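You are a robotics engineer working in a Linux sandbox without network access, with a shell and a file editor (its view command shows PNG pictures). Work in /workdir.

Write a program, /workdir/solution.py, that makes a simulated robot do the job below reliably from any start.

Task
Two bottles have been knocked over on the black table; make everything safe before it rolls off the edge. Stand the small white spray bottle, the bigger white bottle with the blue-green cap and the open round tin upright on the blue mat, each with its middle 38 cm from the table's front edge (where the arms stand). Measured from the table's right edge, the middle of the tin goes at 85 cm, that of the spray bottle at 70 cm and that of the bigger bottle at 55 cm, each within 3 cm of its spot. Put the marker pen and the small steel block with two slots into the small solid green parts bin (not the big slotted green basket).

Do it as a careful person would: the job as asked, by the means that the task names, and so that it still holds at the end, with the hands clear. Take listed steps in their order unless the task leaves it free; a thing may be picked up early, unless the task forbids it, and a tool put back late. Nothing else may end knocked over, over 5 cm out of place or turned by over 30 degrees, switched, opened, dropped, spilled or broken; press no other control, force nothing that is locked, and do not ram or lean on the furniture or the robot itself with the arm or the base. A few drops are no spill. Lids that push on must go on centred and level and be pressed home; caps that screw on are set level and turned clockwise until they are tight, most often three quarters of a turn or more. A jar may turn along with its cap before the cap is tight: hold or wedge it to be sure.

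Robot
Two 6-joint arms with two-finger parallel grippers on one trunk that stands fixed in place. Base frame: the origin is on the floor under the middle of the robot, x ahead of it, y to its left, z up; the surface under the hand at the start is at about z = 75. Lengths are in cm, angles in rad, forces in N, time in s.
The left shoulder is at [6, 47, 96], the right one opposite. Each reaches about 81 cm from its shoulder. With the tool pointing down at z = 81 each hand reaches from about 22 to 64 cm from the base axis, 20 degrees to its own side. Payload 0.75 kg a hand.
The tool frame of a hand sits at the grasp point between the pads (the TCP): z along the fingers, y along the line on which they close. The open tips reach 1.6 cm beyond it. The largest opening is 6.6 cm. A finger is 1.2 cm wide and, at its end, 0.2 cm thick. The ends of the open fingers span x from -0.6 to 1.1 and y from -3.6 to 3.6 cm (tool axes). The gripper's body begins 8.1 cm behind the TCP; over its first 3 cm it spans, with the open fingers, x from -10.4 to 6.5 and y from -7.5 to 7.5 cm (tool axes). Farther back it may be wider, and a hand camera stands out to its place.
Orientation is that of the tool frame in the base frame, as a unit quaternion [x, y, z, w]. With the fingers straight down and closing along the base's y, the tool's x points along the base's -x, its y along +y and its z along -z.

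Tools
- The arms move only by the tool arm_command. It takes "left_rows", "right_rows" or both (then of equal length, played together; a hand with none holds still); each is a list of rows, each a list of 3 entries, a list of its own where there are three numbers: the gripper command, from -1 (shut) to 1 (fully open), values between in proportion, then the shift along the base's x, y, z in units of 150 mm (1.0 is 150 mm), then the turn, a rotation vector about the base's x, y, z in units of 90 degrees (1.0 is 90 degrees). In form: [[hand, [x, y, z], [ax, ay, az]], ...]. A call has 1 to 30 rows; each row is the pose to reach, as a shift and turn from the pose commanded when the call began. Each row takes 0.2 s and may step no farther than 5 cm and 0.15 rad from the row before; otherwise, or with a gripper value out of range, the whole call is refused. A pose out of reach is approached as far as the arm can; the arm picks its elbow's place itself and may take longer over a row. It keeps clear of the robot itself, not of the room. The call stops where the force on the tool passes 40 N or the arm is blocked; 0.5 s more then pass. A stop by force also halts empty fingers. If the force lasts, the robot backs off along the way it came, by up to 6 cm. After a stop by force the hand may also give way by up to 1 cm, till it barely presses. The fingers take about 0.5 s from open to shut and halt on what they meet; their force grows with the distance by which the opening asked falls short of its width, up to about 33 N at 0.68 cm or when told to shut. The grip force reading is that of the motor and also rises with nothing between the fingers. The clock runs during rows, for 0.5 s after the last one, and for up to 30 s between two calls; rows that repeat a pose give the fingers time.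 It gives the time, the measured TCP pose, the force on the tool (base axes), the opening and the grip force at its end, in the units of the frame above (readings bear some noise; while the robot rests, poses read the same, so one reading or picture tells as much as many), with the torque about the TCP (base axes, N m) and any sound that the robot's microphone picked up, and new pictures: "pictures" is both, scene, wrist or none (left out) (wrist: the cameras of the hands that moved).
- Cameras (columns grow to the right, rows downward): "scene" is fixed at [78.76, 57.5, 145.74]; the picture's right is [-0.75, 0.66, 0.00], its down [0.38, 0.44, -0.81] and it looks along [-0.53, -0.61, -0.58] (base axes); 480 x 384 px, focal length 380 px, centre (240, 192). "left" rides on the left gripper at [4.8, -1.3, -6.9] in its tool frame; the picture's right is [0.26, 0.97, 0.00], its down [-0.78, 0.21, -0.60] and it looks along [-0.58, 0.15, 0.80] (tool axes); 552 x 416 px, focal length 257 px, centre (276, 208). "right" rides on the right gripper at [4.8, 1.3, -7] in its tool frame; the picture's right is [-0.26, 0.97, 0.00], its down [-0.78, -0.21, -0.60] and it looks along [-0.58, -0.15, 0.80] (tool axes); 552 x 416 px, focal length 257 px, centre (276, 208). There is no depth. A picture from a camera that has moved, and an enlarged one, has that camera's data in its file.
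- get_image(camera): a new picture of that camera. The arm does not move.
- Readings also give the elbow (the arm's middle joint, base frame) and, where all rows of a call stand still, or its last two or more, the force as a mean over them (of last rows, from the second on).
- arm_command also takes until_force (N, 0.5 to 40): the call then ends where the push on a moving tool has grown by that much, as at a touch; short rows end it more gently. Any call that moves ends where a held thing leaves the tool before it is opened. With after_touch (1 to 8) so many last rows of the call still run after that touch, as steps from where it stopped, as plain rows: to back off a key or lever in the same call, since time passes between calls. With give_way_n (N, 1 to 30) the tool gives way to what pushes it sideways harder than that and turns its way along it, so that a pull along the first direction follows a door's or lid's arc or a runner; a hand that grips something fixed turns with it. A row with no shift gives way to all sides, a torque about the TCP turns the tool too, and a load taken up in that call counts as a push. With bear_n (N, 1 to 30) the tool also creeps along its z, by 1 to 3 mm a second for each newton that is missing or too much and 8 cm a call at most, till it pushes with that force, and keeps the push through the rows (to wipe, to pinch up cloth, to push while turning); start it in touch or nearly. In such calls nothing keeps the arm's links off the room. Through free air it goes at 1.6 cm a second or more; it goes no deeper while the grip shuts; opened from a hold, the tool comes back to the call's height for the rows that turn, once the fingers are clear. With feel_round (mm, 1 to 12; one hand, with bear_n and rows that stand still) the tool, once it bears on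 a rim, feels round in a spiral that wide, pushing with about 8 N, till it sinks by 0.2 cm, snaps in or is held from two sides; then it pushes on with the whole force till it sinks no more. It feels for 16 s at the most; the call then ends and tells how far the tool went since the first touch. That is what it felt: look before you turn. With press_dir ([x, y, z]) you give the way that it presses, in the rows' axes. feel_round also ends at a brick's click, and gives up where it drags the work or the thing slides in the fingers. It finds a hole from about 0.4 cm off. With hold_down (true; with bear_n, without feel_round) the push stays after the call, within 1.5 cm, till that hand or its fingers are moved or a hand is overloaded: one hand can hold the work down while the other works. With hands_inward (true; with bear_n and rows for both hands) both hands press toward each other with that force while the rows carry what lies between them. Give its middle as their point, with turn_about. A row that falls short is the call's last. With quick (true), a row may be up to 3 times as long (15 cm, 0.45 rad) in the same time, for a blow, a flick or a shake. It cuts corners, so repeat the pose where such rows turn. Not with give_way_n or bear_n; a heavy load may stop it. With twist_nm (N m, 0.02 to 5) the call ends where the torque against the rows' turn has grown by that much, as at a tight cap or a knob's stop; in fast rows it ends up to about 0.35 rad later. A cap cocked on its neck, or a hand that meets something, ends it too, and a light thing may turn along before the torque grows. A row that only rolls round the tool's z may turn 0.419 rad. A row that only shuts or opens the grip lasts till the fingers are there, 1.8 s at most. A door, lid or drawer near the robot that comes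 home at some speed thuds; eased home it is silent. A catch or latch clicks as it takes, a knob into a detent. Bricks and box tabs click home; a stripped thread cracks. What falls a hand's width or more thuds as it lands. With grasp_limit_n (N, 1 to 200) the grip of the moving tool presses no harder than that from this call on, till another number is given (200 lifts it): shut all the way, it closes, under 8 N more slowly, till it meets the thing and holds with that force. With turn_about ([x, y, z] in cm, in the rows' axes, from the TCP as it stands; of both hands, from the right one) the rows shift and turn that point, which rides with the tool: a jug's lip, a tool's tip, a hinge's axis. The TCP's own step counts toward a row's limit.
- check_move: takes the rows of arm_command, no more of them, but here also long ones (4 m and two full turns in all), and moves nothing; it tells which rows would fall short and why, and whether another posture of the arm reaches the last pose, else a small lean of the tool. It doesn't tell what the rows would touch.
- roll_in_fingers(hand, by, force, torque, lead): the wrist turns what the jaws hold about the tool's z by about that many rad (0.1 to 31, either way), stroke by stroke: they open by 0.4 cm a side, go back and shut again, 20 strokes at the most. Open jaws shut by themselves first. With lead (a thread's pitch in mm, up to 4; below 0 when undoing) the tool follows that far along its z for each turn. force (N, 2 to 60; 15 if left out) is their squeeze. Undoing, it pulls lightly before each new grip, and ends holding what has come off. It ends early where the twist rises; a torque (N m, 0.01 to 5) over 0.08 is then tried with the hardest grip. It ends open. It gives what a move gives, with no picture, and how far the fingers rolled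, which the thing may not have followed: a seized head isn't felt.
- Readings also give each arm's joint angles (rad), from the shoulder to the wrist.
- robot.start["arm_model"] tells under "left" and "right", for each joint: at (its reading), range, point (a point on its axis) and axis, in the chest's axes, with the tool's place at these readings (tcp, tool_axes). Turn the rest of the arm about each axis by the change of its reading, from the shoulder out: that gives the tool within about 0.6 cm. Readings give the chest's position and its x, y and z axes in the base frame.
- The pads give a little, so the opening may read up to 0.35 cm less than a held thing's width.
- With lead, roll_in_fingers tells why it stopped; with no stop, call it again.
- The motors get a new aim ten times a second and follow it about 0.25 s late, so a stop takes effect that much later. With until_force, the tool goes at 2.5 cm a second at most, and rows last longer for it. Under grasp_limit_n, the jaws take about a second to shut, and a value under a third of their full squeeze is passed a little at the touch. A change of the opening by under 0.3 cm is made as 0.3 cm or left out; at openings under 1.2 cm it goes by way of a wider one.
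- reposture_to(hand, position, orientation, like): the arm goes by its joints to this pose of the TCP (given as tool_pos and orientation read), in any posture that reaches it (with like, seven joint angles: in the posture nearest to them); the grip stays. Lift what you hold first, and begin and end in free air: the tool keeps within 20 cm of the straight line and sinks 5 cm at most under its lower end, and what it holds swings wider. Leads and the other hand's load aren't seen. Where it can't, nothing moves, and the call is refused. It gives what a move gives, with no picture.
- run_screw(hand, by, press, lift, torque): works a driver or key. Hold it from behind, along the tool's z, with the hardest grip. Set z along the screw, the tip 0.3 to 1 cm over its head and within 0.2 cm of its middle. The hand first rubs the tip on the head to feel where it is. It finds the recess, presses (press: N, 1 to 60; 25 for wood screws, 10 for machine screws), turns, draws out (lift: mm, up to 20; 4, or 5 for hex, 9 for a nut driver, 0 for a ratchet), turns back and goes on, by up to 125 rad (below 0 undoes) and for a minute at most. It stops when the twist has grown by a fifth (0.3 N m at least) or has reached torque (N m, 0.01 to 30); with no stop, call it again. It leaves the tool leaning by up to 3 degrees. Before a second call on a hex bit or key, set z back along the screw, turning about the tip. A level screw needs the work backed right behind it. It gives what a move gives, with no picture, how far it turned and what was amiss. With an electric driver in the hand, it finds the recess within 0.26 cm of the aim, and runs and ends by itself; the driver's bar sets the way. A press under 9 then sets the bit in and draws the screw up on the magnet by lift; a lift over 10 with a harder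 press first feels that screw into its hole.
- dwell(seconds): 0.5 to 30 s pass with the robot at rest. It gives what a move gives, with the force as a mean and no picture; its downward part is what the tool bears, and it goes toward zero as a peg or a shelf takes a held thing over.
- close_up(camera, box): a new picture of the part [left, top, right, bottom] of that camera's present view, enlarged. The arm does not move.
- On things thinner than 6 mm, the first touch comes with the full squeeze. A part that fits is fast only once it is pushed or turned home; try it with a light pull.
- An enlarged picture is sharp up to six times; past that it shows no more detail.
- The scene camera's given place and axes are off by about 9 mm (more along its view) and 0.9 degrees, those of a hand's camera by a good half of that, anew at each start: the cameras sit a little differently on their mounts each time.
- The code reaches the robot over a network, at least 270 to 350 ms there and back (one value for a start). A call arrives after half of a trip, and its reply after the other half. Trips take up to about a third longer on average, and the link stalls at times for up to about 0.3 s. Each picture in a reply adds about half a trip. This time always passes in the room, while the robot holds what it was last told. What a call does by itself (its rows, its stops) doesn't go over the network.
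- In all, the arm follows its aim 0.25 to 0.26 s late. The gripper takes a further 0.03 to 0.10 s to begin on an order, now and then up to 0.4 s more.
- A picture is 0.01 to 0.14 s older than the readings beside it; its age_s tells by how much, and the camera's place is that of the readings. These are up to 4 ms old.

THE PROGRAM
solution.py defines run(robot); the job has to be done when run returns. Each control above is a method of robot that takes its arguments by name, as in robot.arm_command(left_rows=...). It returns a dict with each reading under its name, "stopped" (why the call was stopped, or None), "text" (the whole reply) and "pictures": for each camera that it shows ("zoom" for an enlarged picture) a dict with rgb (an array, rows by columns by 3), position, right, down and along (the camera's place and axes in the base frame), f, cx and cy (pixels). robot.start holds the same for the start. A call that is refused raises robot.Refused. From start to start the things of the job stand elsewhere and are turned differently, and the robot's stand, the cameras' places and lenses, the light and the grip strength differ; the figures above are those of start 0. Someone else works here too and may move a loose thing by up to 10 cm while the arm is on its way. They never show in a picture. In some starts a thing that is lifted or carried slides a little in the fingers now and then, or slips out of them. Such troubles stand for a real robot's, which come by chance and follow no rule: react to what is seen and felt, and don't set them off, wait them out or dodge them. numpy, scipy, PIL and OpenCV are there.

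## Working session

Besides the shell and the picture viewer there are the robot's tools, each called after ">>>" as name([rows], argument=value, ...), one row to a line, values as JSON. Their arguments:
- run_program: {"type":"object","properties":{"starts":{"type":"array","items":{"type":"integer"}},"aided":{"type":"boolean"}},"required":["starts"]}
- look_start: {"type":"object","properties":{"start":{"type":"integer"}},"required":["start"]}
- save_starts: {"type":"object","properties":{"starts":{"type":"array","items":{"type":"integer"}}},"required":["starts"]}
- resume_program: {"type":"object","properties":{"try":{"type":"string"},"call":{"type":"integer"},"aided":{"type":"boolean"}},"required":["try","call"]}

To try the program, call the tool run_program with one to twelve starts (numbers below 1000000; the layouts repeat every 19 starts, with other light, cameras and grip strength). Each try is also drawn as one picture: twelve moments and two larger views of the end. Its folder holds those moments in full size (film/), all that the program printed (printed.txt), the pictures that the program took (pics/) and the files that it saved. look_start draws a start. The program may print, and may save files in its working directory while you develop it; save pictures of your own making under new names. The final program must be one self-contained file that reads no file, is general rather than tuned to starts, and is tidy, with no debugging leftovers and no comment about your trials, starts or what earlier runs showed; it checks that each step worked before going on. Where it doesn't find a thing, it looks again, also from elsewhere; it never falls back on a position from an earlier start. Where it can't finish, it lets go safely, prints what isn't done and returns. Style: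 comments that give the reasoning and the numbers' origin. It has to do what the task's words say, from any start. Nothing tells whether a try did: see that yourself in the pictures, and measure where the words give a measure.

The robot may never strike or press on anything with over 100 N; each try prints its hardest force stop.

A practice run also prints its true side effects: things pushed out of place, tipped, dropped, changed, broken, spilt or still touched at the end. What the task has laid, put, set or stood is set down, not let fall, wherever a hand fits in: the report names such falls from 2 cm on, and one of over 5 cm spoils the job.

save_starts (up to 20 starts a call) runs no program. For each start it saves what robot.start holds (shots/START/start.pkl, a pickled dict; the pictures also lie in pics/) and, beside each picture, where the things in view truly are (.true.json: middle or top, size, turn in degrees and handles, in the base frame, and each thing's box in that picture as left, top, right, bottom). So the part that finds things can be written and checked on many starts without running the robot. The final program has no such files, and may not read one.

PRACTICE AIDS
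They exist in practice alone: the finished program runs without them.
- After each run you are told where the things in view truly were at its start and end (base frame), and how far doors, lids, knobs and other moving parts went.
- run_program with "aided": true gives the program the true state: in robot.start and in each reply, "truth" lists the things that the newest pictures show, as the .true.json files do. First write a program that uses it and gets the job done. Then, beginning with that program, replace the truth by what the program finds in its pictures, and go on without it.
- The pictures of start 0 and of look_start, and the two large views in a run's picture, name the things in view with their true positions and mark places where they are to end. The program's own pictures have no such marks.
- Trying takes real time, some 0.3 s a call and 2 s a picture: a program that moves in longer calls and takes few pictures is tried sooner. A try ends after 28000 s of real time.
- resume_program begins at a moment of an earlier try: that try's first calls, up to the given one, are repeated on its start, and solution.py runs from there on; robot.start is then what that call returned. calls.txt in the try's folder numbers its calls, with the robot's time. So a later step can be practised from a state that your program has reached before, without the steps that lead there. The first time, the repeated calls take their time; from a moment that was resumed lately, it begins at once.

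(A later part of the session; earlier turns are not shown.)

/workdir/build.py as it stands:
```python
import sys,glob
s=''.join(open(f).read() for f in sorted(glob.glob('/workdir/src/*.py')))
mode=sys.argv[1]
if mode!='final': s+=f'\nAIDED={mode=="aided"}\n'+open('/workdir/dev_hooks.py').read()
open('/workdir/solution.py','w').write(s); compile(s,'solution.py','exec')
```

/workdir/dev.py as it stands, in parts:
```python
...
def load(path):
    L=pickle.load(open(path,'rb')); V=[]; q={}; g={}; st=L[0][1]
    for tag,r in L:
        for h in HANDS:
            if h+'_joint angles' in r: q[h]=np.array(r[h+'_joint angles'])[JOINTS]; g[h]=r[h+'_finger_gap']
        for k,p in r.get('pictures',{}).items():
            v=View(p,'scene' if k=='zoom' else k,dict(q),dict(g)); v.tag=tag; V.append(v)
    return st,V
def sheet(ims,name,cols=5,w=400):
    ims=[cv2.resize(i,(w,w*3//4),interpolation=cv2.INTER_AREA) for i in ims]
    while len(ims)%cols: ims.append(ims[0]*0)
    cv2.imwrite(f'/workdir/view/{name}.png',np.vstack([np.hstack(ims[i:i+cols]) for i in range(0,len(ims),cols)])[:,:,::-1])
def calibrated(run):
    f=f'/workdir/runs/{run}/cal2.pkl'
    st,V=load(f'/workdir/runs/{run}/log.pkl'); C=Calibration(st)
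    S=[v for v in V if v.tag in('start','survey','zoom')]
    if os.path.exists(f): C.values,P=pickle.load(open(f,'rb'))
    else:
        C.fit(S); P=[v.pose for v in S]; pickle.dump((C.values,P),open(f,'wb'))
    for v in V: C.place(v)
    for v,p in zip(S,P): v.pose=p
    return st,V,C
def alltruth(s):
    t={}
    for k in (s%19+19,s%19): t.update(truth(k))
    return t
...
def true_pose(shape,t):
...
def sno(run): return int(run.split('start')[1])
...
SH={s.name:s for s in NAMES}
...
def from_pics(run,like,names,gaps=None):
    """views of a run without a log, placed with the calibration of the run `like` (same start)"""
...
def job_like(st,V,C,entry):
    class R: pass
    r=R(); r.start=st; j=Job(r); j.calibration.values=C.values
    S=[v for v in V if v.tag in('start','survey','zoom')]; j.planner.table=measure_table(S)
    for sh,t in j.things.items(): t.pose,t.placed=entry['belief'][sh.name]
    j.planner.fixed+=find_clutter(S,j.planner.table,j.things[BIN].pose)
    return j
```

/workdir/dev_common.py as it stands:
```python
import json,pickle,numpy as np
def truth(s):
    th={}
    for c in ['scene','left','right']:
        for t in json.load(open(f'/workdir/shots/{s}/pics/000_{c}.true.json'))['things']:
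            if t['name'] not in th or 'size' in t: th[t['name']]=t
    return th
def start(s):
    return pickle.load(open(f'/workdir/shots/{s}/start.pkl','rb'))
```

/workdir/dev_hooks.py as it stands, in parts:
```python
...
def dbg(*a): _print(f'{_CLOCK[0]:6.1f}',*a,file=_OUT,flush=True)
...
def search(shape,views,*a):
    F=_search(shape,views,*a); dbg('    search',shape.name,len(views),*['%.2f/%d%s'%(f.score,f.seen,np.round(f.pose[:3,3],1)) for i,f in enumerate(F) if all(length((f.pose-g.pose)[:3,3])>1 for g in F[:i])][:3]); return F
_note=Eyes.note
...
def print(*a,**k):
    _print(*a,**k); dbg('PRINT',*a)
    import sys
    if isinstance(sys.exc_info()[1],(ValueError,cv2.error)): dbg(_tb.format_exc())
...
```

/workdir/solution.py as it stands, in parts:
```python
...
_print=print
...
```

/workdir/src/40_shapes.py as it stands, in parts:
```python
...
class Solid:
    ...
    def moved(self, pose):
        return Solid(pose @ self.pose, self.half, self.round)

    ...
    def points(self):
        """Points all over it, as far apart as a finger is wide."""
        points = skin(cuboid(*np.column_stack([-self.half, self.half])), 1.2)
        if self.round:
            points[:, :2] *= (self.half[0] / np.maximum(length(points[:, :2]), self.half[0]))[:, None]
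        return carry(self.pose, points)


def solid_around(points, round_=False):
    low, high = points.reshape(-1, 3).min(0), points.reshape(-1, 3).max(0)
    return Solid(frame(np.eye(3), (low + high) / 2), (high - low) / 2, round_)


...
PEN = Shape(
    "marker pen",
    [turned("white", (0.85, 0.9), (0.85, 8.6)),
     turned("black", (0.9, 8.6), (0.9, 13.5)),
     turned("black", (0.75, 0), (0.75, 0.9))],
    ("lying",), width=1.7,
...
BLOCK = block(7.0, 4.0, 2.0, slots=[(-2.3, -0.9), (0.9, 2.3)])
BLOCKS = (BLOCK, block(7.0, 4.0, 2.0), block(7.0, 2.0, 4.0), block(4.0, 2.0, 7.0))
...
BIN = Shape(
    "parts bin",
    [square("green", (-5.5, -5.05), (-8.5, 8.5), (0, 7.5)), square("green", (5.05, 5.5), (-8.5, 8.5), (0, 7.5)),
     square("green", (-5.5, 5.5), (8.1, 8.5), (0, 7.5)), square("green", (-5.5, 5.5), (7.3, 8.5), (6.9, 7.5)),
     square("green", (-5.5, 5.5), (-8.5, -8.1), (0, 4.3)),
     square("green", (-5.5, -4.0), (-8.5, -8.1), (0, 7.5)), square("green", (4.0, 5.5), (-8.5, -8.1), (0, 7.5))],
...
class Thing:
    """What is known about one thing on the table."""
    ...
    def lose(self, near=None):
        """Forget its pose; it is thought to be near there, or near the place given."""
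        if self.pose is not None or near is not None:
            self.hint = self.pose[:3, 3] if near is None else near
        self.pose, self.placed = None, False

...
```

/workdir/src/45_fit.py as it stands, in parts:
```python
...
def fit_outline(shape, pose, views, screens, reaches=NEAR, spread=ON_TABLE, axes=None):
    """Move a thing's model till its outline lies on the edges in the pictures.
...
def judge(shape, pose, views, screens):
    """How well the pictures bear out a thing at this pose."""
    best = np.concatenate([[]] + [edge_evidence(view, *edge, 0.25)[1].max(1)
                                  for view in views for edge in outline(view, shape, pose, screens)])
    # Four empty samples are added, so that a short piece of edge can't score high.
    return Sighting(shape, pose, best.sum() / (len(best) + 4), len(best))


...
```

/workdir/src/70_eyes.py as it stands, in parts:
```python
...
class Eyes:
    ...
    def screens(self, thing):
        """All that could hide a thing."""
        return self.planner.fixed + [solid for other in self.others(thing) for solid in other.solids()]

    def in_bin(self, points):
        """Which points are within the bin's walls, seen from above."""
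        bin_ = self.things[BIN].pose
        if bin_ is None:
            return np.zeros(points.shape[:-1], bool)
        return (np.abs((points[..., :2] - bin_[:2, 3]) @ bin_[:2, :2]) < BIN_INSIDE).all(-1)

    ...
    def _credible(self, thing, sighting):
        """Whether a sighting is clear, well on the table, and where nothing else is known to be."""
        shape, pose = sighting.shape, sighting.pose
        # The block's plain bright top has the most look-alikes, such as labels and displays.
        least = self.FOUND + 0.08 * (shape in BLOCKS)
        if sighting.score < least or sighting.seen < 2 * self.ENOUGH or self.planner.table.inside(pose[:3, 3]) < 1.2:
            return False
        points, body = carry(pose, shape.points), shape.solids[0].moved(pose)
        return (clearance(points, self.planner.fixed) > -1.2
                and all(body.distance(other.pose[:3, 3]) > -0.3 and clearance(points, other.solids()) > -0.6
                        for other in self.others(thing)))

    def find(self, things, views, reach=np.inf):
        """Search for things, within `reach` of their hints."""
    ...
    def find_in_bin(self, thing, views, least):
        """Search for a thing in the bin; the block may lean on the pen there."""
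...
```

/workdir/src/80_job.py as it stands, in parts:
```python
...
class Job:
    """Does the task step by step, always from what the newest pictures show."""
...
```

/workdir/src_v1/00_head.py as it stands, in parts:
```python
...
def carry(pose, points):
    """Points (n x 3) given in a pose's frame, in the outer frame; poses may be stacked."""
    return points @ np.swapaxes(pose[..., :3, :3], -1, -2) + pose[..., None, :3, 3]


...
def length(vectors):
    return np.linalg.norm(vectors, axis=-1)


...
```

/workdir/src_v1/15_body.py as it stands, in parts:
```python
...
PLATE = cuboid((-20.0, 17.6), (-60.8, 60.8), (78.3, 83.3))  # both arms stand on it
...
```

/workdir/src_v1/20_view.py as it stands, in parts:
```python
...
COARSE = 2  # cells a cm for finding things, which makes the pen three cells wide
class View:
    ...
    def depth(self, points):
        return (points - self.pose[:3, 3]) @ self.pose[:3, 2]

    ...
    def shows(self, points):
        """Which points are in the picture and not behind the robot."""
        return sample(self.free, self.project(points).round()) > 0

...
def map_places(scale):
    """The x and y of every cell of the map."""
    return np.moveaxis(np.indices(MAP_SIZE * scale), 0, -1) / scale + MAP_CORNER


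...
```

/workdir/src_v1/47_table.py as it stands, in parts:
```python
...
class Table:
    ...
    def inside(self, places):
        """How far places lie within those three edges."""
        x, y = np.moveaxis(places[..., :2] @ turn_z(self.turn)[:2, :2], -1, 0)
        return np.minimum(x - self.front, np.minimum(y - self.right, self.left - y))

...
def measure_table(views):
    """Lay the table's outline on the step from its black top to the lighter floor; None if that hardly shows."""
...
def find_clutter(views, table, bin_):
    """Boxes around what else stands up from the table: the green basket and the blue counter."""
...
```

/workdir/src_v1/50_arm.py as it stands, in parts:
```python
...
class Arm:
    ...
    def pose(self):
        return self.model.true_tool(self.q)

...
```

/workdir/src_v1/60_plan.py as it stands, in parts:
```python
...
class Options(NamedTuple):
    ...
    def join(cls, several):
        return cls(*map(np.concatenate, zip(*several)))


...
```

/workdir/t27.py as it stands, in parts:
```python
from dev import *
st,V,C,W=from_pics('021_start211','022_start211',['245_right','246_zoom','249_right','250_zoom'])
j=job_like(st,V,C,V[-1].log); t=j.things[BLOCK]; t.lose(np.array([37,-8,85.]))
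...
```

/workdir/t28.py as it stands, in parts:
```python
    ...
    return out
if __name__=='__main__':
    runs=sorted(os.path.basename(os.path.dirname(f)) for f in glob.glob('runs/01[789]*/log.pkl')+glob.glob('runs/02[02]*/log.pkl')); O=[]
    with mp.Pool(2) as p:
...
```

```bash
cd /workdir && cat > t30.py <<'EOF'
from dev import *
import multiprocessing as mp
class R: pass
def one(run):
    st,V,C=calibrated(run); S=[v for v in V if v.tag in('start','survey','zoom')]; T=alltruth(sno(run)); t0=time.process_time()
    r=R(); r.start=st; j=Job(r); j.planner.table=measure_table(S); j.eyes.find(list(j.things.values()),S); dt=time.process_time()-t0
    err=' '.join('none' if t.pose is None else '%.1f'%length((t.pose-true_pose(sh,T))[:3,3]) for sh,t in j.things.items())
    b=j.things[BLOCK]; o=f'{run} {err} form {BLOCKS.index(b.shape)} {dt:.0f}s'
    j.planner.fixed+=find_clutter(S,j.planner.table,j.things[BIN].pose)
    # look-alikes: the real block counts as another thing
    j.things['real']=Thing(b.shape,b.pose); b.lose(); b.hint=None
    places=map_places(COARSE); area=(j.planner.table.inside(places)>0)&(places[...,0]>17.6)&~j.eyes.in_bin(places)
    for k,s in enumerate(BLOCKS):
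        F=search(s,S,area,j.eyes.screens(b)); sc=[(f.score,f) for f in F]
        for f in F: f.real=f.score; f.score=1
        F=[f for f in F if j.eyes._credible(b,f)]
        f=max(F,key=lambda f:f.real,default=None)
        o+=' | '+('-' if f is None else '%.2f/%d%s'%(f.real,f.seen,f.pose[:2,3].round() if f.real>.55 else ''))
    j.eyes.find_in_bin(b,S,.58); p=j.things[PEN]; p.lose(); j.eyes.find_in_bin(p,S,.58)
    return o+f' bin {b.placed} {p.placed}'
if __name__=='__main__':
    runs=sorted(os.path.basename(os.path.dirname(f)) for f in glob.glob('runs/01[789]*/log.pkl')+glob.glob('runs/022*/log.pkl'))
    with mp.Pool(2) as p:
        for l in p.imap(one,runs): print(l,flush=True)
EOF
(time OMP_NUM_THREADS=1 timeout 1500 python t30.py) > /tmp/t30.out 2>&1; cat /tmp/t30.out
```

```text
017_start38 0.5 0.3 0.4 0.4 0.3 0.2 form 0 11s | 0.43/239 | 0.55/178[78. 14.] | - | 0.25/121 bin False False
017_start40 0.2 0.1 0.3 0.2 0.2 0.1 form 0 11s | 0.54/254 | 0.64/185[ 41. -51.] | - | - bin False False
017_start42 0.5 0.5 0.7 0.5 0.5 0.2 form 0 11s | 0.51/279 | 0.63/202[ 46. -52.] | - | - bin False False
017_start43 0.3 0.4 0.2 0.5 0.4 0.2 form 0 11s | 0.56/190[ 45. -52.] | 0.67/142[ 45. -52.] | - | - bin False False
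017_start44 0.9 0.9 0.9 0.7 0.7 0.8 form 0 11s | 0.49/227 | 0.63/167[80. 18.] | - | 0.29/114 bin False False
017_start45 0.9 0.9 0.8 0.8 0.8 1.1 form 0 11s | 0.55/262 | 0.66/194[ 50. -52.] | 0.24/125 | - bin False False
017_start46 0.3 0.3 0.4 0.4 0.3 0.0 form 0 11s | 0.41/228 | 0.68/168[ 46. -46.] | 0.61/205[ 28. -31.] | - bin False False
017_start47 1.1 0.3 0.3 0.3 0.3 0.3 form 0 11s | 0.39/228 | 0.52/166 | - | - bin False False
017_start48 0.2 0.1 0.2 0.2 0.1 0.1 form 0 11s | - | - | - | - bin False False
017_start49 0.2 0.2 0.4 0.5 0.1 0.4 form 0 11s | 0.43/227 | 0.58/167[79. 19.] | 0.38/131 | - bin False False
017_start50 0.2 0.2 0.2 0.2 0.3 0.1 form 0 11s | 0.52/143 | 0.62/105[ 51. -56.] | - | - bin False False
017_start51 0.9 0.8 1.1 0.9 0.7 0.5 form 0 11s | 0.55/321 | 0.65/234[ 50. -26.] | 0.52/199 | 0.28/68 bin False False
018_start52 0.3 0.4 0.2 0.3 0.5 0.8 form 0 11s | 0.54/249 | 0.66/182[ 52. -52.] | 0.47/217 | - bin False False
018_start53 0.6 0.9 0.3 0.6 0.9 1.3 form 0 12s | - | - | 0.36/120 | - bin False False
018_start54 0.5 0.5 0.4 0.4 0.5 0.6 form 0 11s | 0.57/263[ 40. -52.] | 0.69/197[ 40. -52.] | 0.48/156 | - bin False False
018_start55 0.1 0.1 0.0 0.1 0.1 0.3 form 0 11s | 0.53/249 | 0.67/185[ 46. -51.] | 0.42/142 | - bin False False
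018_start56 0.7 0.8 0.5 0.6 0.7 1.1 form 0 11s | 0.42/238 | 0.54/174 | - | - bin False False
018_start58 0.3 0.3 0.2 0.3 0.2 0.5 form 0 11s | 0.33/229 | 0.44/165 | - | - bin False False
018_start59 0.1 0.1 0.2 0.2 0.1 0.2 form 0 11s | 0.42/258 | 0.54/192 | - | - bin False False
018_start60 0.4 0.3 0.5 0.5 0.3 0.3 form 0 11s | 0.40/269 | 0.51/200 | - | - bin False False
018_start65 0.4 0.4 0.5 0.5 0.3 0.2 form 0 11s | 0.58/216[ 46. -47.] | 0.68/158[ 46. -47.] | 0.40/141 | - bin False False
018_start68 0.4 0.4 0.6 0.5 0.4 0.6 form 0 11s | 0.54/247 | 0.67/185[ 46. -52.] | - | - bin False False
019_start101 0.8 0.9 0.9 0.7 0.7 0.7 form 0 12s | 0.52/307 | 0.52/170 | - | - bin False False
019_start102 0.6 0.8 0.6 0.6 0.6 0.8 form 0 11s | 0.57/267[ 50. -52.] | 0.68/195[ 50. -52.] | - | 0.42/75 bin False False
019_start103 0.4 0.5 0.5 0.6 0.5 0.4 form 0 11s | 0.53/243 | 0.64/181[ 46. -46.] | 0.56/196[ 28. -31.] | - bin False False
019_start104 0.8 0.3 0.4 0.3 0.3 0.2 form 0 12s | 0.58/251[ 46. -52.] | 0.71/181[ 46. -52.] | - | - bin False False
019_start105 0.1 0.3 0.2 0.3 0.3 0.3 form 0 11s | 0.40/240 | 0.64/177[ 51. -51.] | - | - bin False False
019_start107 0.2 0.3 0.2 0.1 0.3 0.1 form 0 11s | - | - | - | - bin False False
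019_start108 0.9 0.8 1.1 1.3 0.7 0.6 form 0 10s | 0.54/370 | 0.65/268[ 50. -27.] | 0.53/127 | 0.19/61 bin False False
019_start111 0.4 0.4 0.2 0.3 0.4 0.5 form 0 10s | 0.22/277 | 0.27/202 | - | - bin False False
019_start113 0.5 0.6 0.4 0.5 0.5 0.8 form 0 10s | 0.39/298 | 0.47/216 | - | 0.37/155 bin False False
019_start114 0.5 0.4 0.4 0.1 0.3 0.4 form 0 11s | 0.41/245 | 0.54/179 | - | 0.28/108 bin False False
019_start117 0.3 0.2 0.3 0.3 0.2 0.1 form 0 12s | 0.44/254 | 0.56/191[73. 19.] | - | 0.25/134 bin False False
019_start118 0.3 0.2 0.4 0.3 0.3 0.3 form 0 11s | 0.46/190 | 0.57/147[78. 19.] | - | - bin False False
022_start211 0.1 0.1 0.1 0.2 0.1 0.1 form 0 11s | 0.56/250[ 41. -52.] | 0.66/183[ 41. -51.] | - | - bin False False

real	7m12.808s
user	13m29.681s
sys	0m29.858s
```

```bash
cd /workdir && cat src/47_table.py | sed -n '/def find_clutter/,$p' && cat > t31.py <<'EOF'
from dev import *
import multiprocessing as mp
def one(run):
    st,V,C=calibrated(run); S=[v for v in V if v.tag in('start','survey','zoom')]
    e=next(r for t,r in pickle.load(open(f'runs/{run}/log.pkl','rb')) if t=='watch'); P=e['belief'][BLOCK.name][0]
    scr=[solid_around(PLATE)]+[s.moved(p) for n,(p,_) in e['belief'].items() if n!=BLOCK.name and p is not None for s in SH[n].solids]
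    near=[v for v in S if v.shows(carry(P,BLOCK.points[::7])).mean()>.3]; near=sorted(near,key=lambda v:v.depth(P[:3,3])/v.f)[:8]
    return [fit_outline(s,P,near,scr).score for s in BLOCKS[:2]]
if __name__=='__main__':
    runs=sorted(os.path.basename(os.path.dirname(f)) for f in glob.glob('runs/01[789]*/log.pkl')+glob.glob('runs/022*/log.pkl'))
    with mp.Pool(2) as p: A=np.array(p.map(one,runs))
    print(np.sort(A,0).T)
    st,V,C,W=from_pics('021_start211','022_start211',['245_right','246_zoom','249_right','250_zoom'])
    j=job_like(st,V,C,V[-1].log); t=j.things[BLOCK]; t.lose(np.array([37,-8,85.])); j.eyes.find([t],W,22.)
    for vs in [W]+[[w] for w in W]: s=judge(t.shape,t.pose,vs,j.eyes.screens(t)); print(s.score,s.seen)
EOF
OMP_NUM_THREADS=1 python t31.py
```

```text
def find_clutter(views, table, bin_):
    """Boxes around what else stands up from the table: the green basket and the blue counter."""
    places, solids = map_places(COARSE), []
    # Their colour, two heights at which a share of the views has to show it, and their height with some to spare.
    for colour, levels, share, height in (("green", (0.5, 9.0), 0.5, 11.5), ("blue", (2.0, 3.5), 0.35, 7.0)):
        shares = np.min([colour_map(views, colour, level) for level in levels], 0)
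        patches = (shares > share) & (table.inside(places) > 0)
        if bin_ is not None:
            patches &= length(places - bin_[:2, 3]) > 13
        labels, count = ndimage.label(ndimage.binary_opening(patches))
        for label in range(1, count + 1):
            cells = places[labels == label]
            if len(cells) > 6 * COARSE ** 2:  # less than 6 square cm is a speck
                x, y = np.column_stack([cells.min(0) - 1.3, cells.max(0) + 1.3])
                solids.append(solid_around(cuboid(x, y, (TABLE_Z, TABLE_Z + height))))
    return solids


[[0.81 0.81 0.83 0.84 0.84 0.84 0.84 0.84 0.85 0.85 0.85 0.85 0.85 0.86 0.86 0.86 0.87 0.87 0.87 0.87 0.87 0.87 0.88 0.88 0.88 0.89 0.89 0.89 0.89 0.89 0.89 0.9  0.9  0.9  0.93]
 [0.92 0.92 0.92 0.92 0.92 0.93 0.93 0.94 0.94 0.94 0.94 0.94 0.94 0.94 0.94 0.94 0.95 0.95 0.95 0.95 0.95 0.95 0.95 0.95 0.95 0.95 0.95 0.95 0.95 0.95 0.95 0.95 0.96 0.96 0.96]]
0.9123495900306572 143
0.7641065171579036 37
0.8651754338490335 34
0.8809578958011809 38
0.8660559058189392 34
```

```bash
cd /workdir && python - <<'EOF'
def sub(path,a,b):
    s=open(path).read(); assert s.count(a)==1,(path,a,s.count(a)); open(path,'w').write(s.replace(a,b))
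sub('src/70_eyes.py','''        # The block's plain bright top has the most look-alikes, such as labels and displays.
        least = self.FOUND + 0.08 * (shape in BLOCKS)
''','''        # Labels and displays resemble the block: they bear out nearly 0.6 of its top, and 0.7 of a plain face.
        least = 0.66 if shape is BLOCK else 0.8 if shape in BLOCKS else self.FOUND
''')
EOF
python build.py dev && python - <<'EOF'
import pickle,base64,zlib
L=pickle.load(open('/workdir/runs/022_start211/log.pkl','rb')); st=L[0][1]
blob=base64.b64encode(zlib.compress(pickle.dumps({k:st[k] for k in st if k in('arm_model','pictures','chest position')}))).decode()
open('/workdir/solution.py','a').write(f'''
_run=run
def run(robot):
    import base64,zlib
    old=_pickle.loads(zlib.decompress(base64.b64decode("{blob}")))
    _print(sorted(robot.start))
    for k in old:
        if not robot.start.get(k): robot.start[k]=old[k]
    _s=Job.survey
    def s(self): self.tours+=self.tours==0; return _s(self)
    Job.survey=s
    _run(robot)
''')
EOF
ls -la solution.py; sed -n 200,210p runs/021_start211/calls.txt
```

```text
-rw-r--r-- 1 agent agent 1754130 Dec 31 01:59 solution.py
200 324.6 s arm_command
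201 324.8 s get_image
202 326.5 s arm_command
203 328.5 s arm_command
204 331.3 s arm_command
205 332.3 s reposture_to
206 334.3 s arm_command
207 336.7 s arm_command
208 337.0 s close_up
209 338.6 s arm_command
210 340.6 s arm_command
```

>>> resume_program(try="021_start211", call=207, aided=false)

```text
start 211: the program ran to its end; ended at 482 s after 72 calls; force stops 0; side effects: none; picture: runs/023_start211/film.png
truly, at the start (base frame, cm): white spray bottle middle [32.0, 5.4, 80.4], turned -90.0 degrees; blue mat top [54.0, 5.0, 75.0], turned -90.0 degrees; refill bottle middle [34.0, -13.2, 82.9], turned -90.0 degrees; cream tin middle [26.9, 24.9, 78.3], turned 40.0 degrees; gauge block middle [37.3, -2.2, 76.0], turned -138.0 degrees; green spare bin middle [28.0, -38.1, 78.7], turned 0.0 degrees; marker pen middle [32.5, 9.8, 75.9], turned -17.0 degrees; refill cap middle [34.0, -13.2, 90.4], turned -90.0 degrees; spray button middle [32.0, 5.4, 87.8], slid to -0.0 (shut 0.0, open 0.5); spray head middle [32.0, 5.4, 81.3], turned -90.0 degrees; counter key middle [42.9, -34.0, 80.8], slid to -0.0 (shut 0.0, open 0.6); tally counter middle [42.5, -34.0, 77.3], turned -90.0 degrees; reset knob middle [42.7, -36.9, 78.0], turned to -0.0 degrees (shut 0.0, open 360.0)
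truly, at the end (base frame, cm): white spray bottle middle [51.3, 8.9, 80.4], turned -60.0 degrees; blue mat top [54.0, 5.0, 75.0], turned -90.0 degrees; refill bottle middle [51.5, -5.8, 82.9], turned -90.0 degrees; cream tin middle [51.4, 23.7, 78.3], turned 50.0 degrees; gauge block middle [26.9, -37.2, 78.7], turned -175.0 degrees; green spare bin middle [27.9, -38.1, 78.7], turned 0.0 degrees; marker pen middle [28.4, -39.0, 76.4], turned -91.0 degrees; parts scale tare button middle [41.4, -57.3, 76.9], slid to -0.0 (shut 0.0, open 0.2); parts scale middle [50.0, -51.8, 75.9], turned -90.0 degrees; reset knob middle [42.7, -36.9, 78.0], turned to -0.0 degrees (shut 0.0, open 360.0); counter key middle [42.9, -34.0, 80.8], slid to -0.0 (shut 0.0, open 0.6)
truly, parts that move: spray button slides from 0 (shut) to 5 (open) mm: -0 at the start, -0 to -0 on the way, -0 at the end; counter key slides from 0 (shut) to 6 (open) mm: -0 at the start, -0 to -0 on the way, -0 at the end; reset knob turns from 0 (shut) to 360 (open) degrees: -0 at the start, -0 to -0 on the way, -0 at the end; parts scale tare button slides from 0 (shut) to 2 (open) mm: -0 at the start, -0 to -0 on the way, -0 at the end
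['arm_model', 'chest axes', 'chest position', 'clock', 'left_elbow', 'left_finger_gap', 'left_force', 'left_ft_torque', 'left_grasp_force', 'left_joint angles', 'left_orientation', 'left_tool_pos', 'pictures', "right joints allow a turn about the tool's z of", 'right_elbow', 'right_finger_gap', 'right_force', 'right_ft_torque', 'right_grasp_force', 'right_joint angles', 'right_orientation', 'right_tool_pos', 'stopped', 'text']
All five things are in their places.
```

```bash
cd /workdir && grep -v "^ *[0-9.]*       [lr] \|PIC" runs/023_start211/dbg.txt | cut -c1-200 | tail -50; python -c "
from dev import *
fs=sorted(glob.glob('runs/023_start211/pics/*_right.png')+glob.glob('runs/023_start211/pics/*_left.png'))[-8:]
sheet([cv2.imread(f)[:,:,::-1] for f in fs]+[cv2.imread(sorted(glob.glob('runs/023_start211/pics/*_zoom.png'))[-1])[:,:,::-1]],'t32',3,480)"
```

```text
 419.6 NOTE spray bottle 13.8 [51.2   8.95 81.9 ] upright placed True [51.    8.95]
 419.6 NOTE bigger bottle 16.2 [51.46 -5.65 83.1 ] upright placed True [51.   -6.05]
 419.6 NOTE tin 6.6 [51.27 23.79 78.3 ] upright placed True [51.   23.95]
 419.6     search marker pen 19 0.53/334[ 67.2 -28.3  75.8] 0.48/321[ 70.  -25.4  75.8] 0.34/316[76.9 20.5 75.8]
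 419.6     search steel block 19 0.53/216[ 40.7 -51.3  76. ] 0.45/216[ 42.3 -51.5  76. ] 0.40/246[73.7 19.4 76. ]
 419.6     search steel block 19 0.65/161[ 40.9 -51.6  76. ] 0.53/177[73.7 19.5 76. ] 0.46/187[75.1 18.6 76. ]
 419.6     search steel block 19 0.92/232[39.2 -7.  77. ] 0.35/90[49.5 -5.8 77. ] 0.33/43[50.7 -5.2 77. ]
 419.6     search steel block 19 0.39/79[48.8  8.8 78.5] 0.34/24[50.   9.1 78.5] 0.00/0[52.   8.9 78.5]
 419.6 NOTE steel block 4.0 [39.22 -6.99 77.  ] upright placed False None
 419.6     search marker pen 19 0.73/286[ 28.  -38.7  76.4] 0.60/260[ 28.  -34.9  76.3]
 419.6 NOTE marker pen 13.5 [ 27.99 -38.72  76.37] lying placed True None
 419.6     fit  spray bottle scene 0.76/50 [-0.07 -0.1  -0.  ] 0 deg
 419.6     fit  bigger bottle scene 0.75/64 [-0.01  0.02 -0.  ] 0 deg
 419.6     fit  tin scene 0.77/69 [0.02 0.01 0.  ] 0 deg
 419.6     fit  steel block scene 0.80/25 [0.04 0.02 0.  ] 0 deg
 419.6     fit  parts bin scene 0.81/135 [-0.19 -0.2  -0.  ] 1 deg
 419.6 MOVE steel block [39.22 -6.99 77.  ] upright right cost 1.0 t0 open 4.2 stop None
 444.9     fit  steel block right 0.86/37 [-0.1   0.36  0.  ] 0 deg
 444.9     fit  spray bottle right 0.60/17 [-0.04  0.85  0.  ] 0 deg
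 444.9     fit  bigger bottle right 0.50/9 [-0.09  0.37  0.  ] 0 deg
 444.9     fit  tin right 0.18/3 [ 0.43 -0.14 -0.  ] 0 deg
 446.8     fit  steel block right 0.87/36 [0.   0.02 0.  ] 0 deg
 448.6     fit  steel block right 0.83/35 [-0.01  0.02  0.  ] 0 deg
 450.5     fit  steel block right 0.84/33 [-0.   -0.02  0.  ] 0 deg
 458.4     fit HAND steel block right 0.75/22 [-0.05  0.04  0.12] 0 deg
 458.4     fit  parts bin right 0.86/102 [-0.21  0.28 -0.  ] 0 deg
 458.4     fit  bigger bottle scene 0.57/7 [ 0.13  0.15 -0.  ] 0 deg
 458.4     fit  parts bin scene 0.76/186 [ 0.03 -0.6  -0.  ] 2 deg
 458.4 LOWER
 462.1     fit  parts bin right 0.85/90 [-0.08  0.08 -0.  ] 1 deg
 469.1 TOUCH at [0.11 0.22 2.37]
 473.7     search steel block 1 0.53/38[ 26.3 -36.9  76.1] 0.54/33[ 24.9 -37.1  76.1] 0.27/50[ 25.8 -38.4  76.5]
 473.7     search steel block 1 0.46/46[ 25.3 -35.8  78. ] 0.37/59[ 26.6 -35.7  77.7] 0.38/46[ 26.2 -37.5  78. ]
 473.7     search steel block 1 0.79/21[ 24.9 -37.1  76. ] 0.61/33[ 26.3 -36.9  76. ] 0.24/31[ 26.  -38.7  76.3]
 473.7     search steel block 1 0.78/21[ 25.2 -37.2  77. ] 0.47/35[ 26.8 -37.1  77. ] 0.28/38[ 26.5 -38.5  77.5]
 473.7     search steel block 1 0.59/36[ 29.9 -36.8  77.3] 0.58/36[ 26.8 -36.6  78. ] 0.25/29[ 32.6 -30.5  77.4]
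 473.7     search steel block 1 0.74/27[ 26.1 -36.9  79. ] 0.59/35[ 27.3 -36.8  79. ] 0.56/36[ 29.8 -36.9  77.8]
 473.7     search steel block 1 0.73/24[ 27.5 -37.4  78.8] 0.40/20[ 25.5 -37.6  78.6]
 473.7     search steel block 1 0.76/24[ 27.9 -37.8  79.5] 0.48/25[ 29.  -37.9  80.1] 0.40/15[ 24.9 -38.2  79.5]
 473.7 NOTE steel block 4.0 [ 26.07 -36.9   78.99] upright placed True None
 473.7     fit  spray bottle scene 0.78/50 [-0.08 -0.16 -0.  ] 0 deg
 473.7     fit  bigger bottle scene 0.72/64 [ 0.01  0.03 -0.  ] 0 deg
 473.7     fit  tin scene 0.78/68 [0.03 0.02 0.  ] 0 deg
 473.7     fit  parts bin scene 0.79/122 [-0.12 -0.5  -0.  ] 1 deg
 481.8     fit  spray bottle scene 0.78/50 [-0.08 -0.17 -0.  ] 0 deg
 481.8     fit  bigger bottle scene 0.73/64 [ 0.01  0.03 -0.  ] 0 deg
 481.8     fit  tin scene 0.78/68 [0.03 0.02 0.  ] 0 deg
 481.8     fit  parts bin scene 0.81/134 [-0.09 -0.48 -0.  ] 1 deg
 481.8 PRINT All five things are in their places.
 481.8 END cpu 19.755462795
```

View /workdir/view/t32.png

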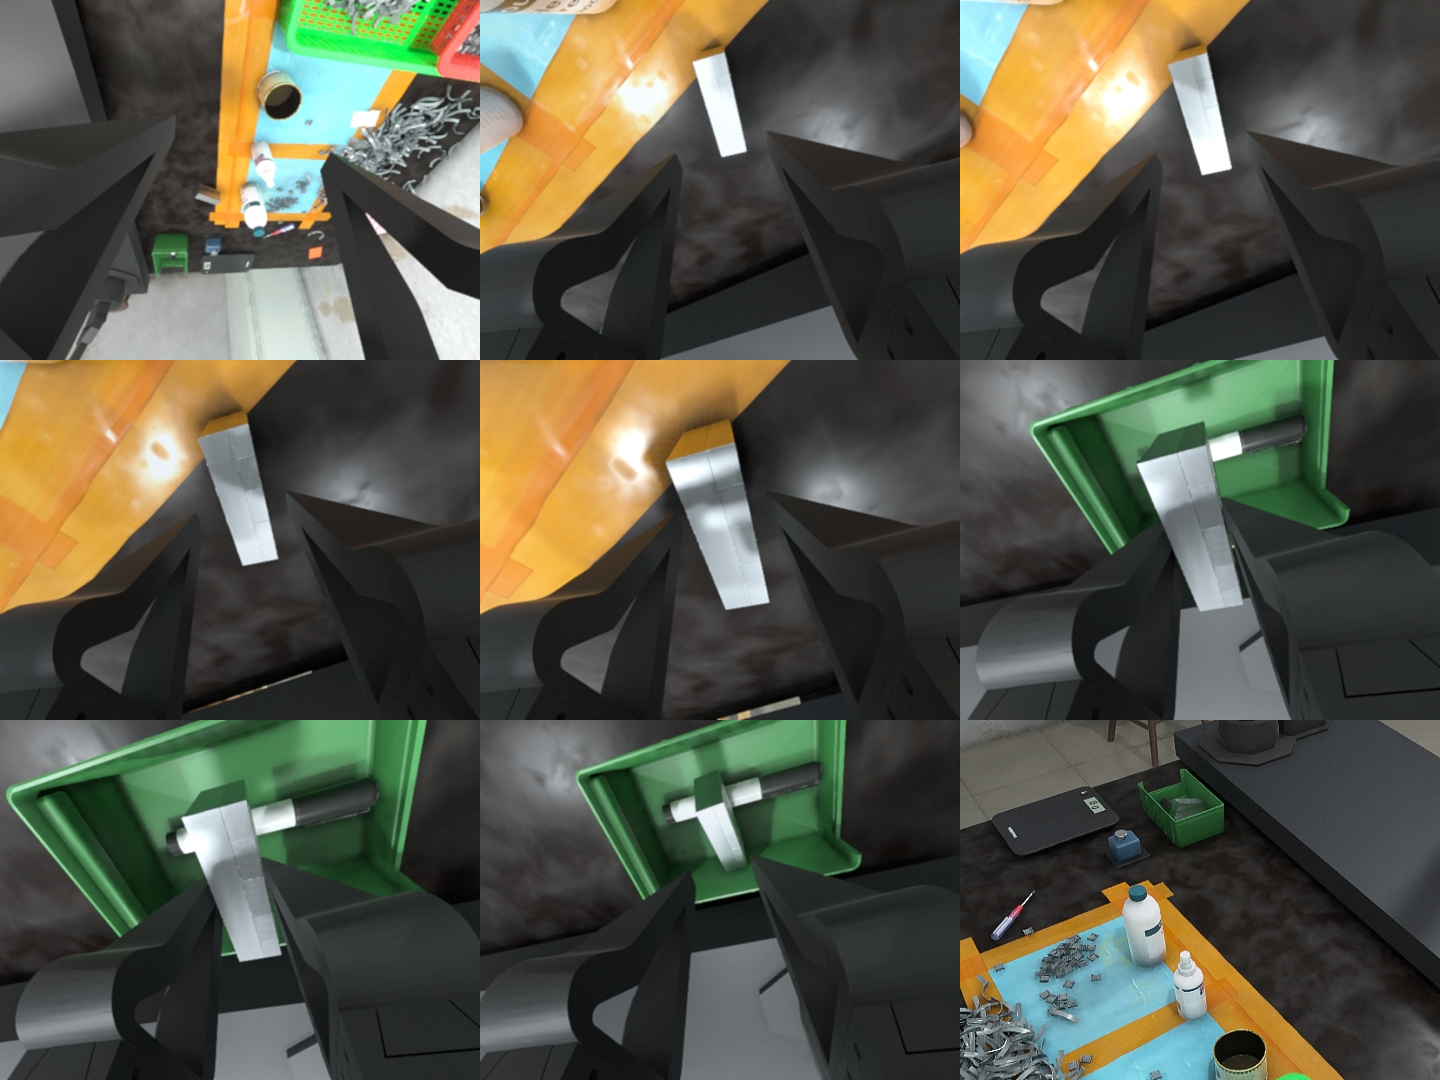

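```bash
cd /workdir && python build.py dev && python - <<'EOF'
from dev import *
for run in('021_start204','021_start206'):
    fs=sorted(glob.glob(f'runs/{run}/pics/*_right.png')+glob.glob(f'runs/{run}/pics/*_left.png'))[18:]
    ims=[]
    for f in fs:
        im=cv2.imread(f)[:,:,::-1].copy(); cv2.putText(im,os.path.basename(f)[:5],(5,40),0,1.4,(255,255,0),3); ims.append(im)
    sheet(ims,run,8,220); print(len(ims))
EOF
```

```text
38
49
```

View /workdir/view/021_start204.png

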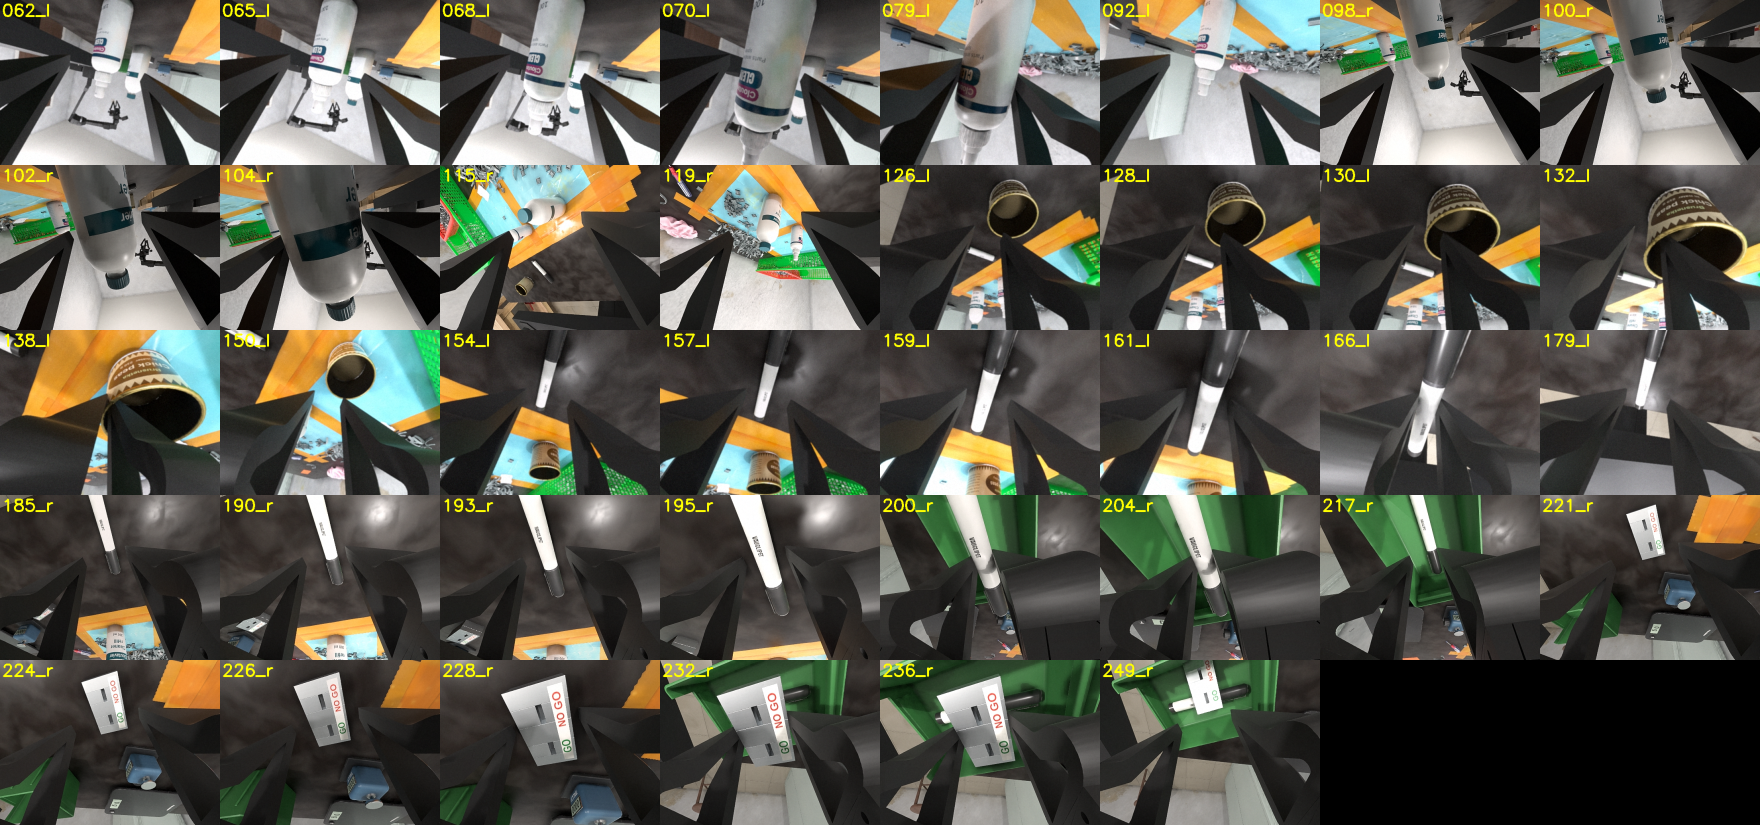

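View /workdir/view/021_start206.png

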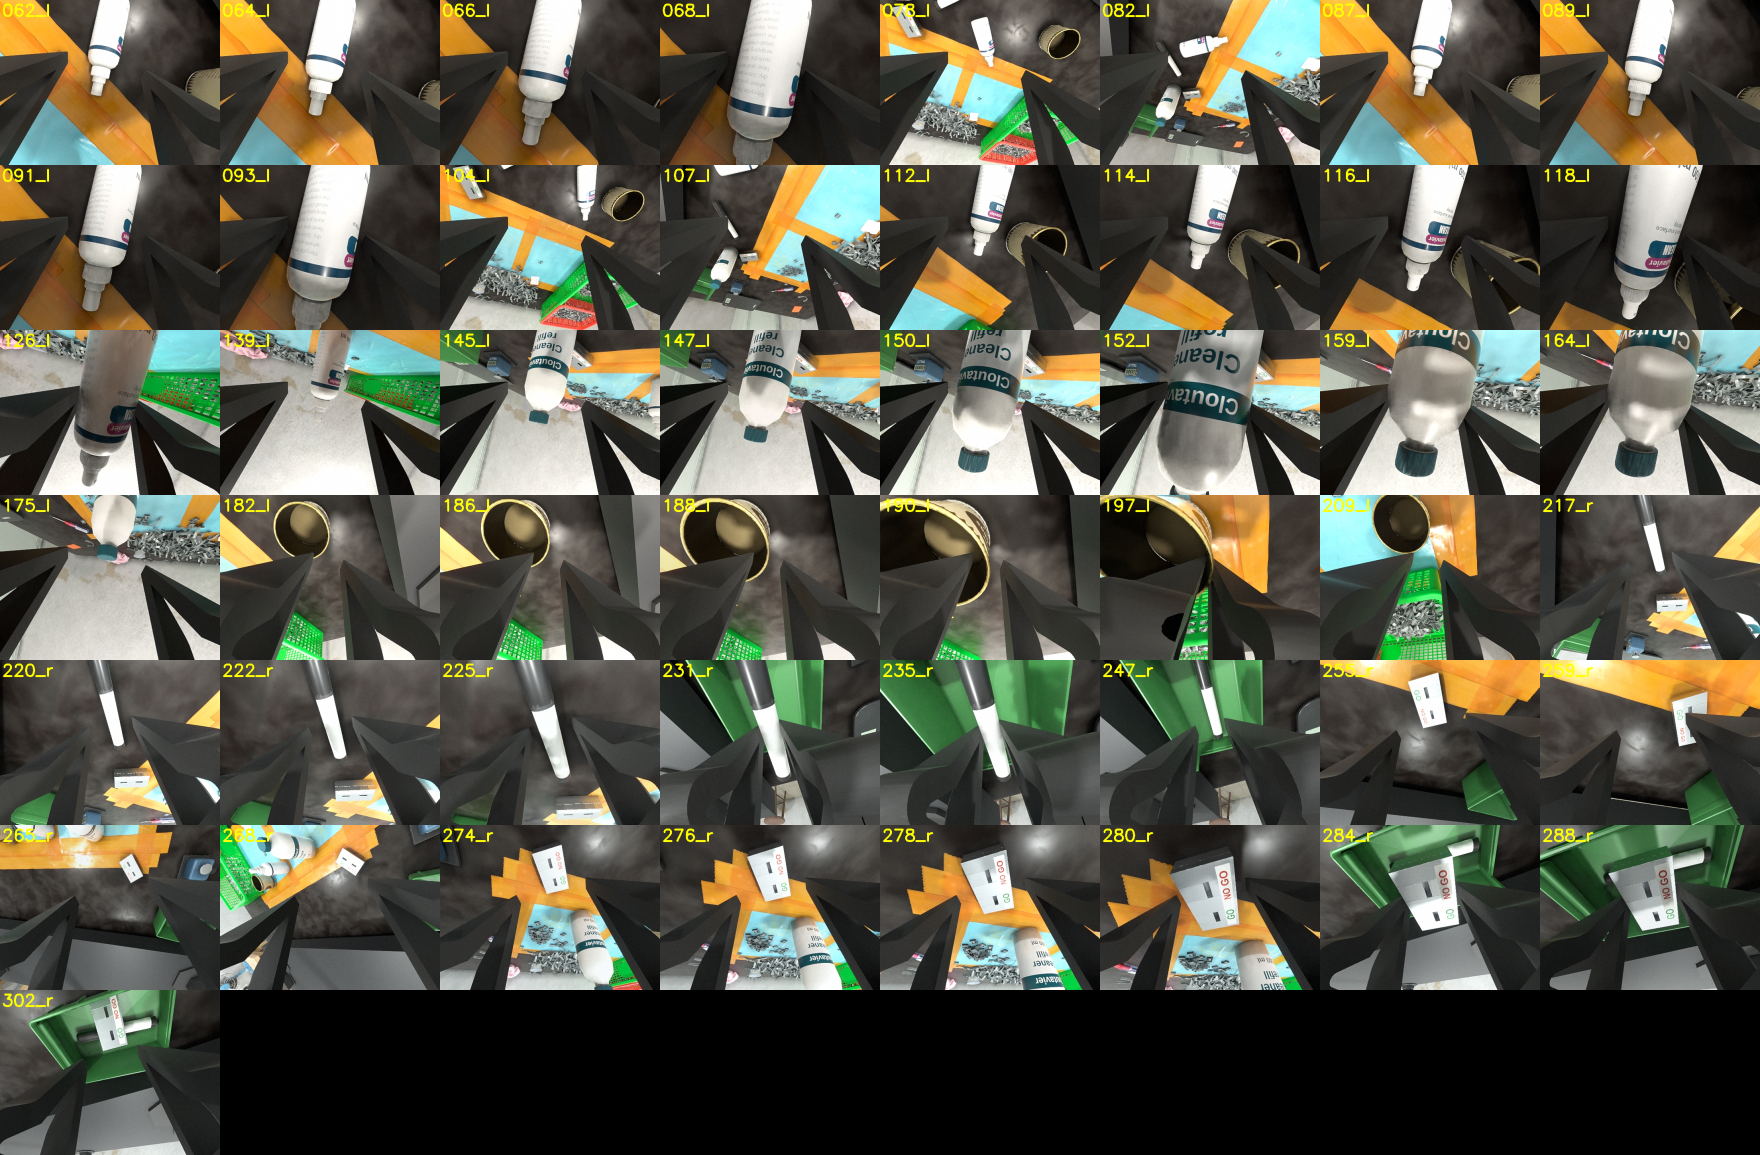

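```bash
cd /workdir && python - <<'EOF'
import glob,re,collections
n=collections.Counter(); d=collections.defaultdict(list)
for f in sorted(glob.glob('runs/01[2-9]*/dbg.txt')+glob.glob('runs/02*/dbg.txt')):
    key=None
    for l in open(f):
        m=re.search(r'MOVE (.*?) \[.*\] (\w+) (\w+) cost (\S+) t(\d+)',l)
        if m: key=(m[1],m[2]); n[key]+=1; t=m[5]
        if 'PRINT' in l and 'rouble' in l: d[key].append(f.split('/')[1][:3]+'_'+f.split('start')[1].split('/')[0]+' t'+t+' '+('left' if 'left the tool' in l else l.split('rouble: ')[1][:45].strip()))
for k in n: print(k,n[k],d[k])
EOF
sed -n 86,102p runs/021_start204/calls.txt | tr '\n' ';'; ls runs/021_start204/film
```

```text
('spray bottle', 'lying') 18 ['019_104 t60 left']
('bigger bottle', 'upright') 35 ['020_107 t60 left']
('tin', 'upright') 48 []
('marker pen', 'lying') 64 ['017_40 t90 there is no place to set the marker pen down.', '017_40 t90 there is no place to set the marker pen down.', '017_46 t90 there is no place to set the marker pen down.', '017_46 t90 there is no place to set the marker pen down.', '017_49 t90 there is no place to set the marker pen down.', '017_49 t90 there is no place to set the marker pen down.', '017_50 t90 there is no place to set the marker pen down.', '017_50 t90 there is no place to set the marker pen down.', '017_50 t90 the bin has been moved.', '018_54 t90 the right arm stopped: stopped in row 1 (righ', '019_102 t90 the right arm stopped: stopped in row 4 (righ', "019_102 t90 a straight move is out of the right arm's ran", '019_102 t90 the right arm stopped: stopped in row 3 (righ', "019_102 t90 a straight move is out of the right arm's ran", '019_102 t90 the right arm stopped: stopped in row 3 (righ', "019_102 t90 a straight move is out of the right arm's ran"]
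('steel block', 'upright') 47 ['017_47 t0 the fingers are 3.0 cm apart, which does not', '018_53 t0 left', '020_107 t0 left']
('spray bottle', 'upright') 27 ['017_51 t60 left']
('bigger bottle', 'lying') 2 []
86 177.6 s reposture_to;87 179.3 s arm_command;88 182.4 s arm_command;89 182.7 s close_up;90 187.8 s arm_command;91 188.1 s get_image;92 188.7 s close_up;93 192.6 s arm_command;94 192.9 s get_image;95 193.4 s close_up;96 198.8 s arm_command;97 202.1 s arm_command;98 203.6 s arm_command;99 204.7 s arm_command;100 205.0 s get_image;101 206.8 s arm_command;102 207.1 s get_image;00_0s.png
01_17s.png
02_43s.png
03_60s.png
04_81s.png
05_120s.png
06_142s.png
07_182s.png
08_217s.png
09_257s.png
10_319s.png
11_373s.png
```

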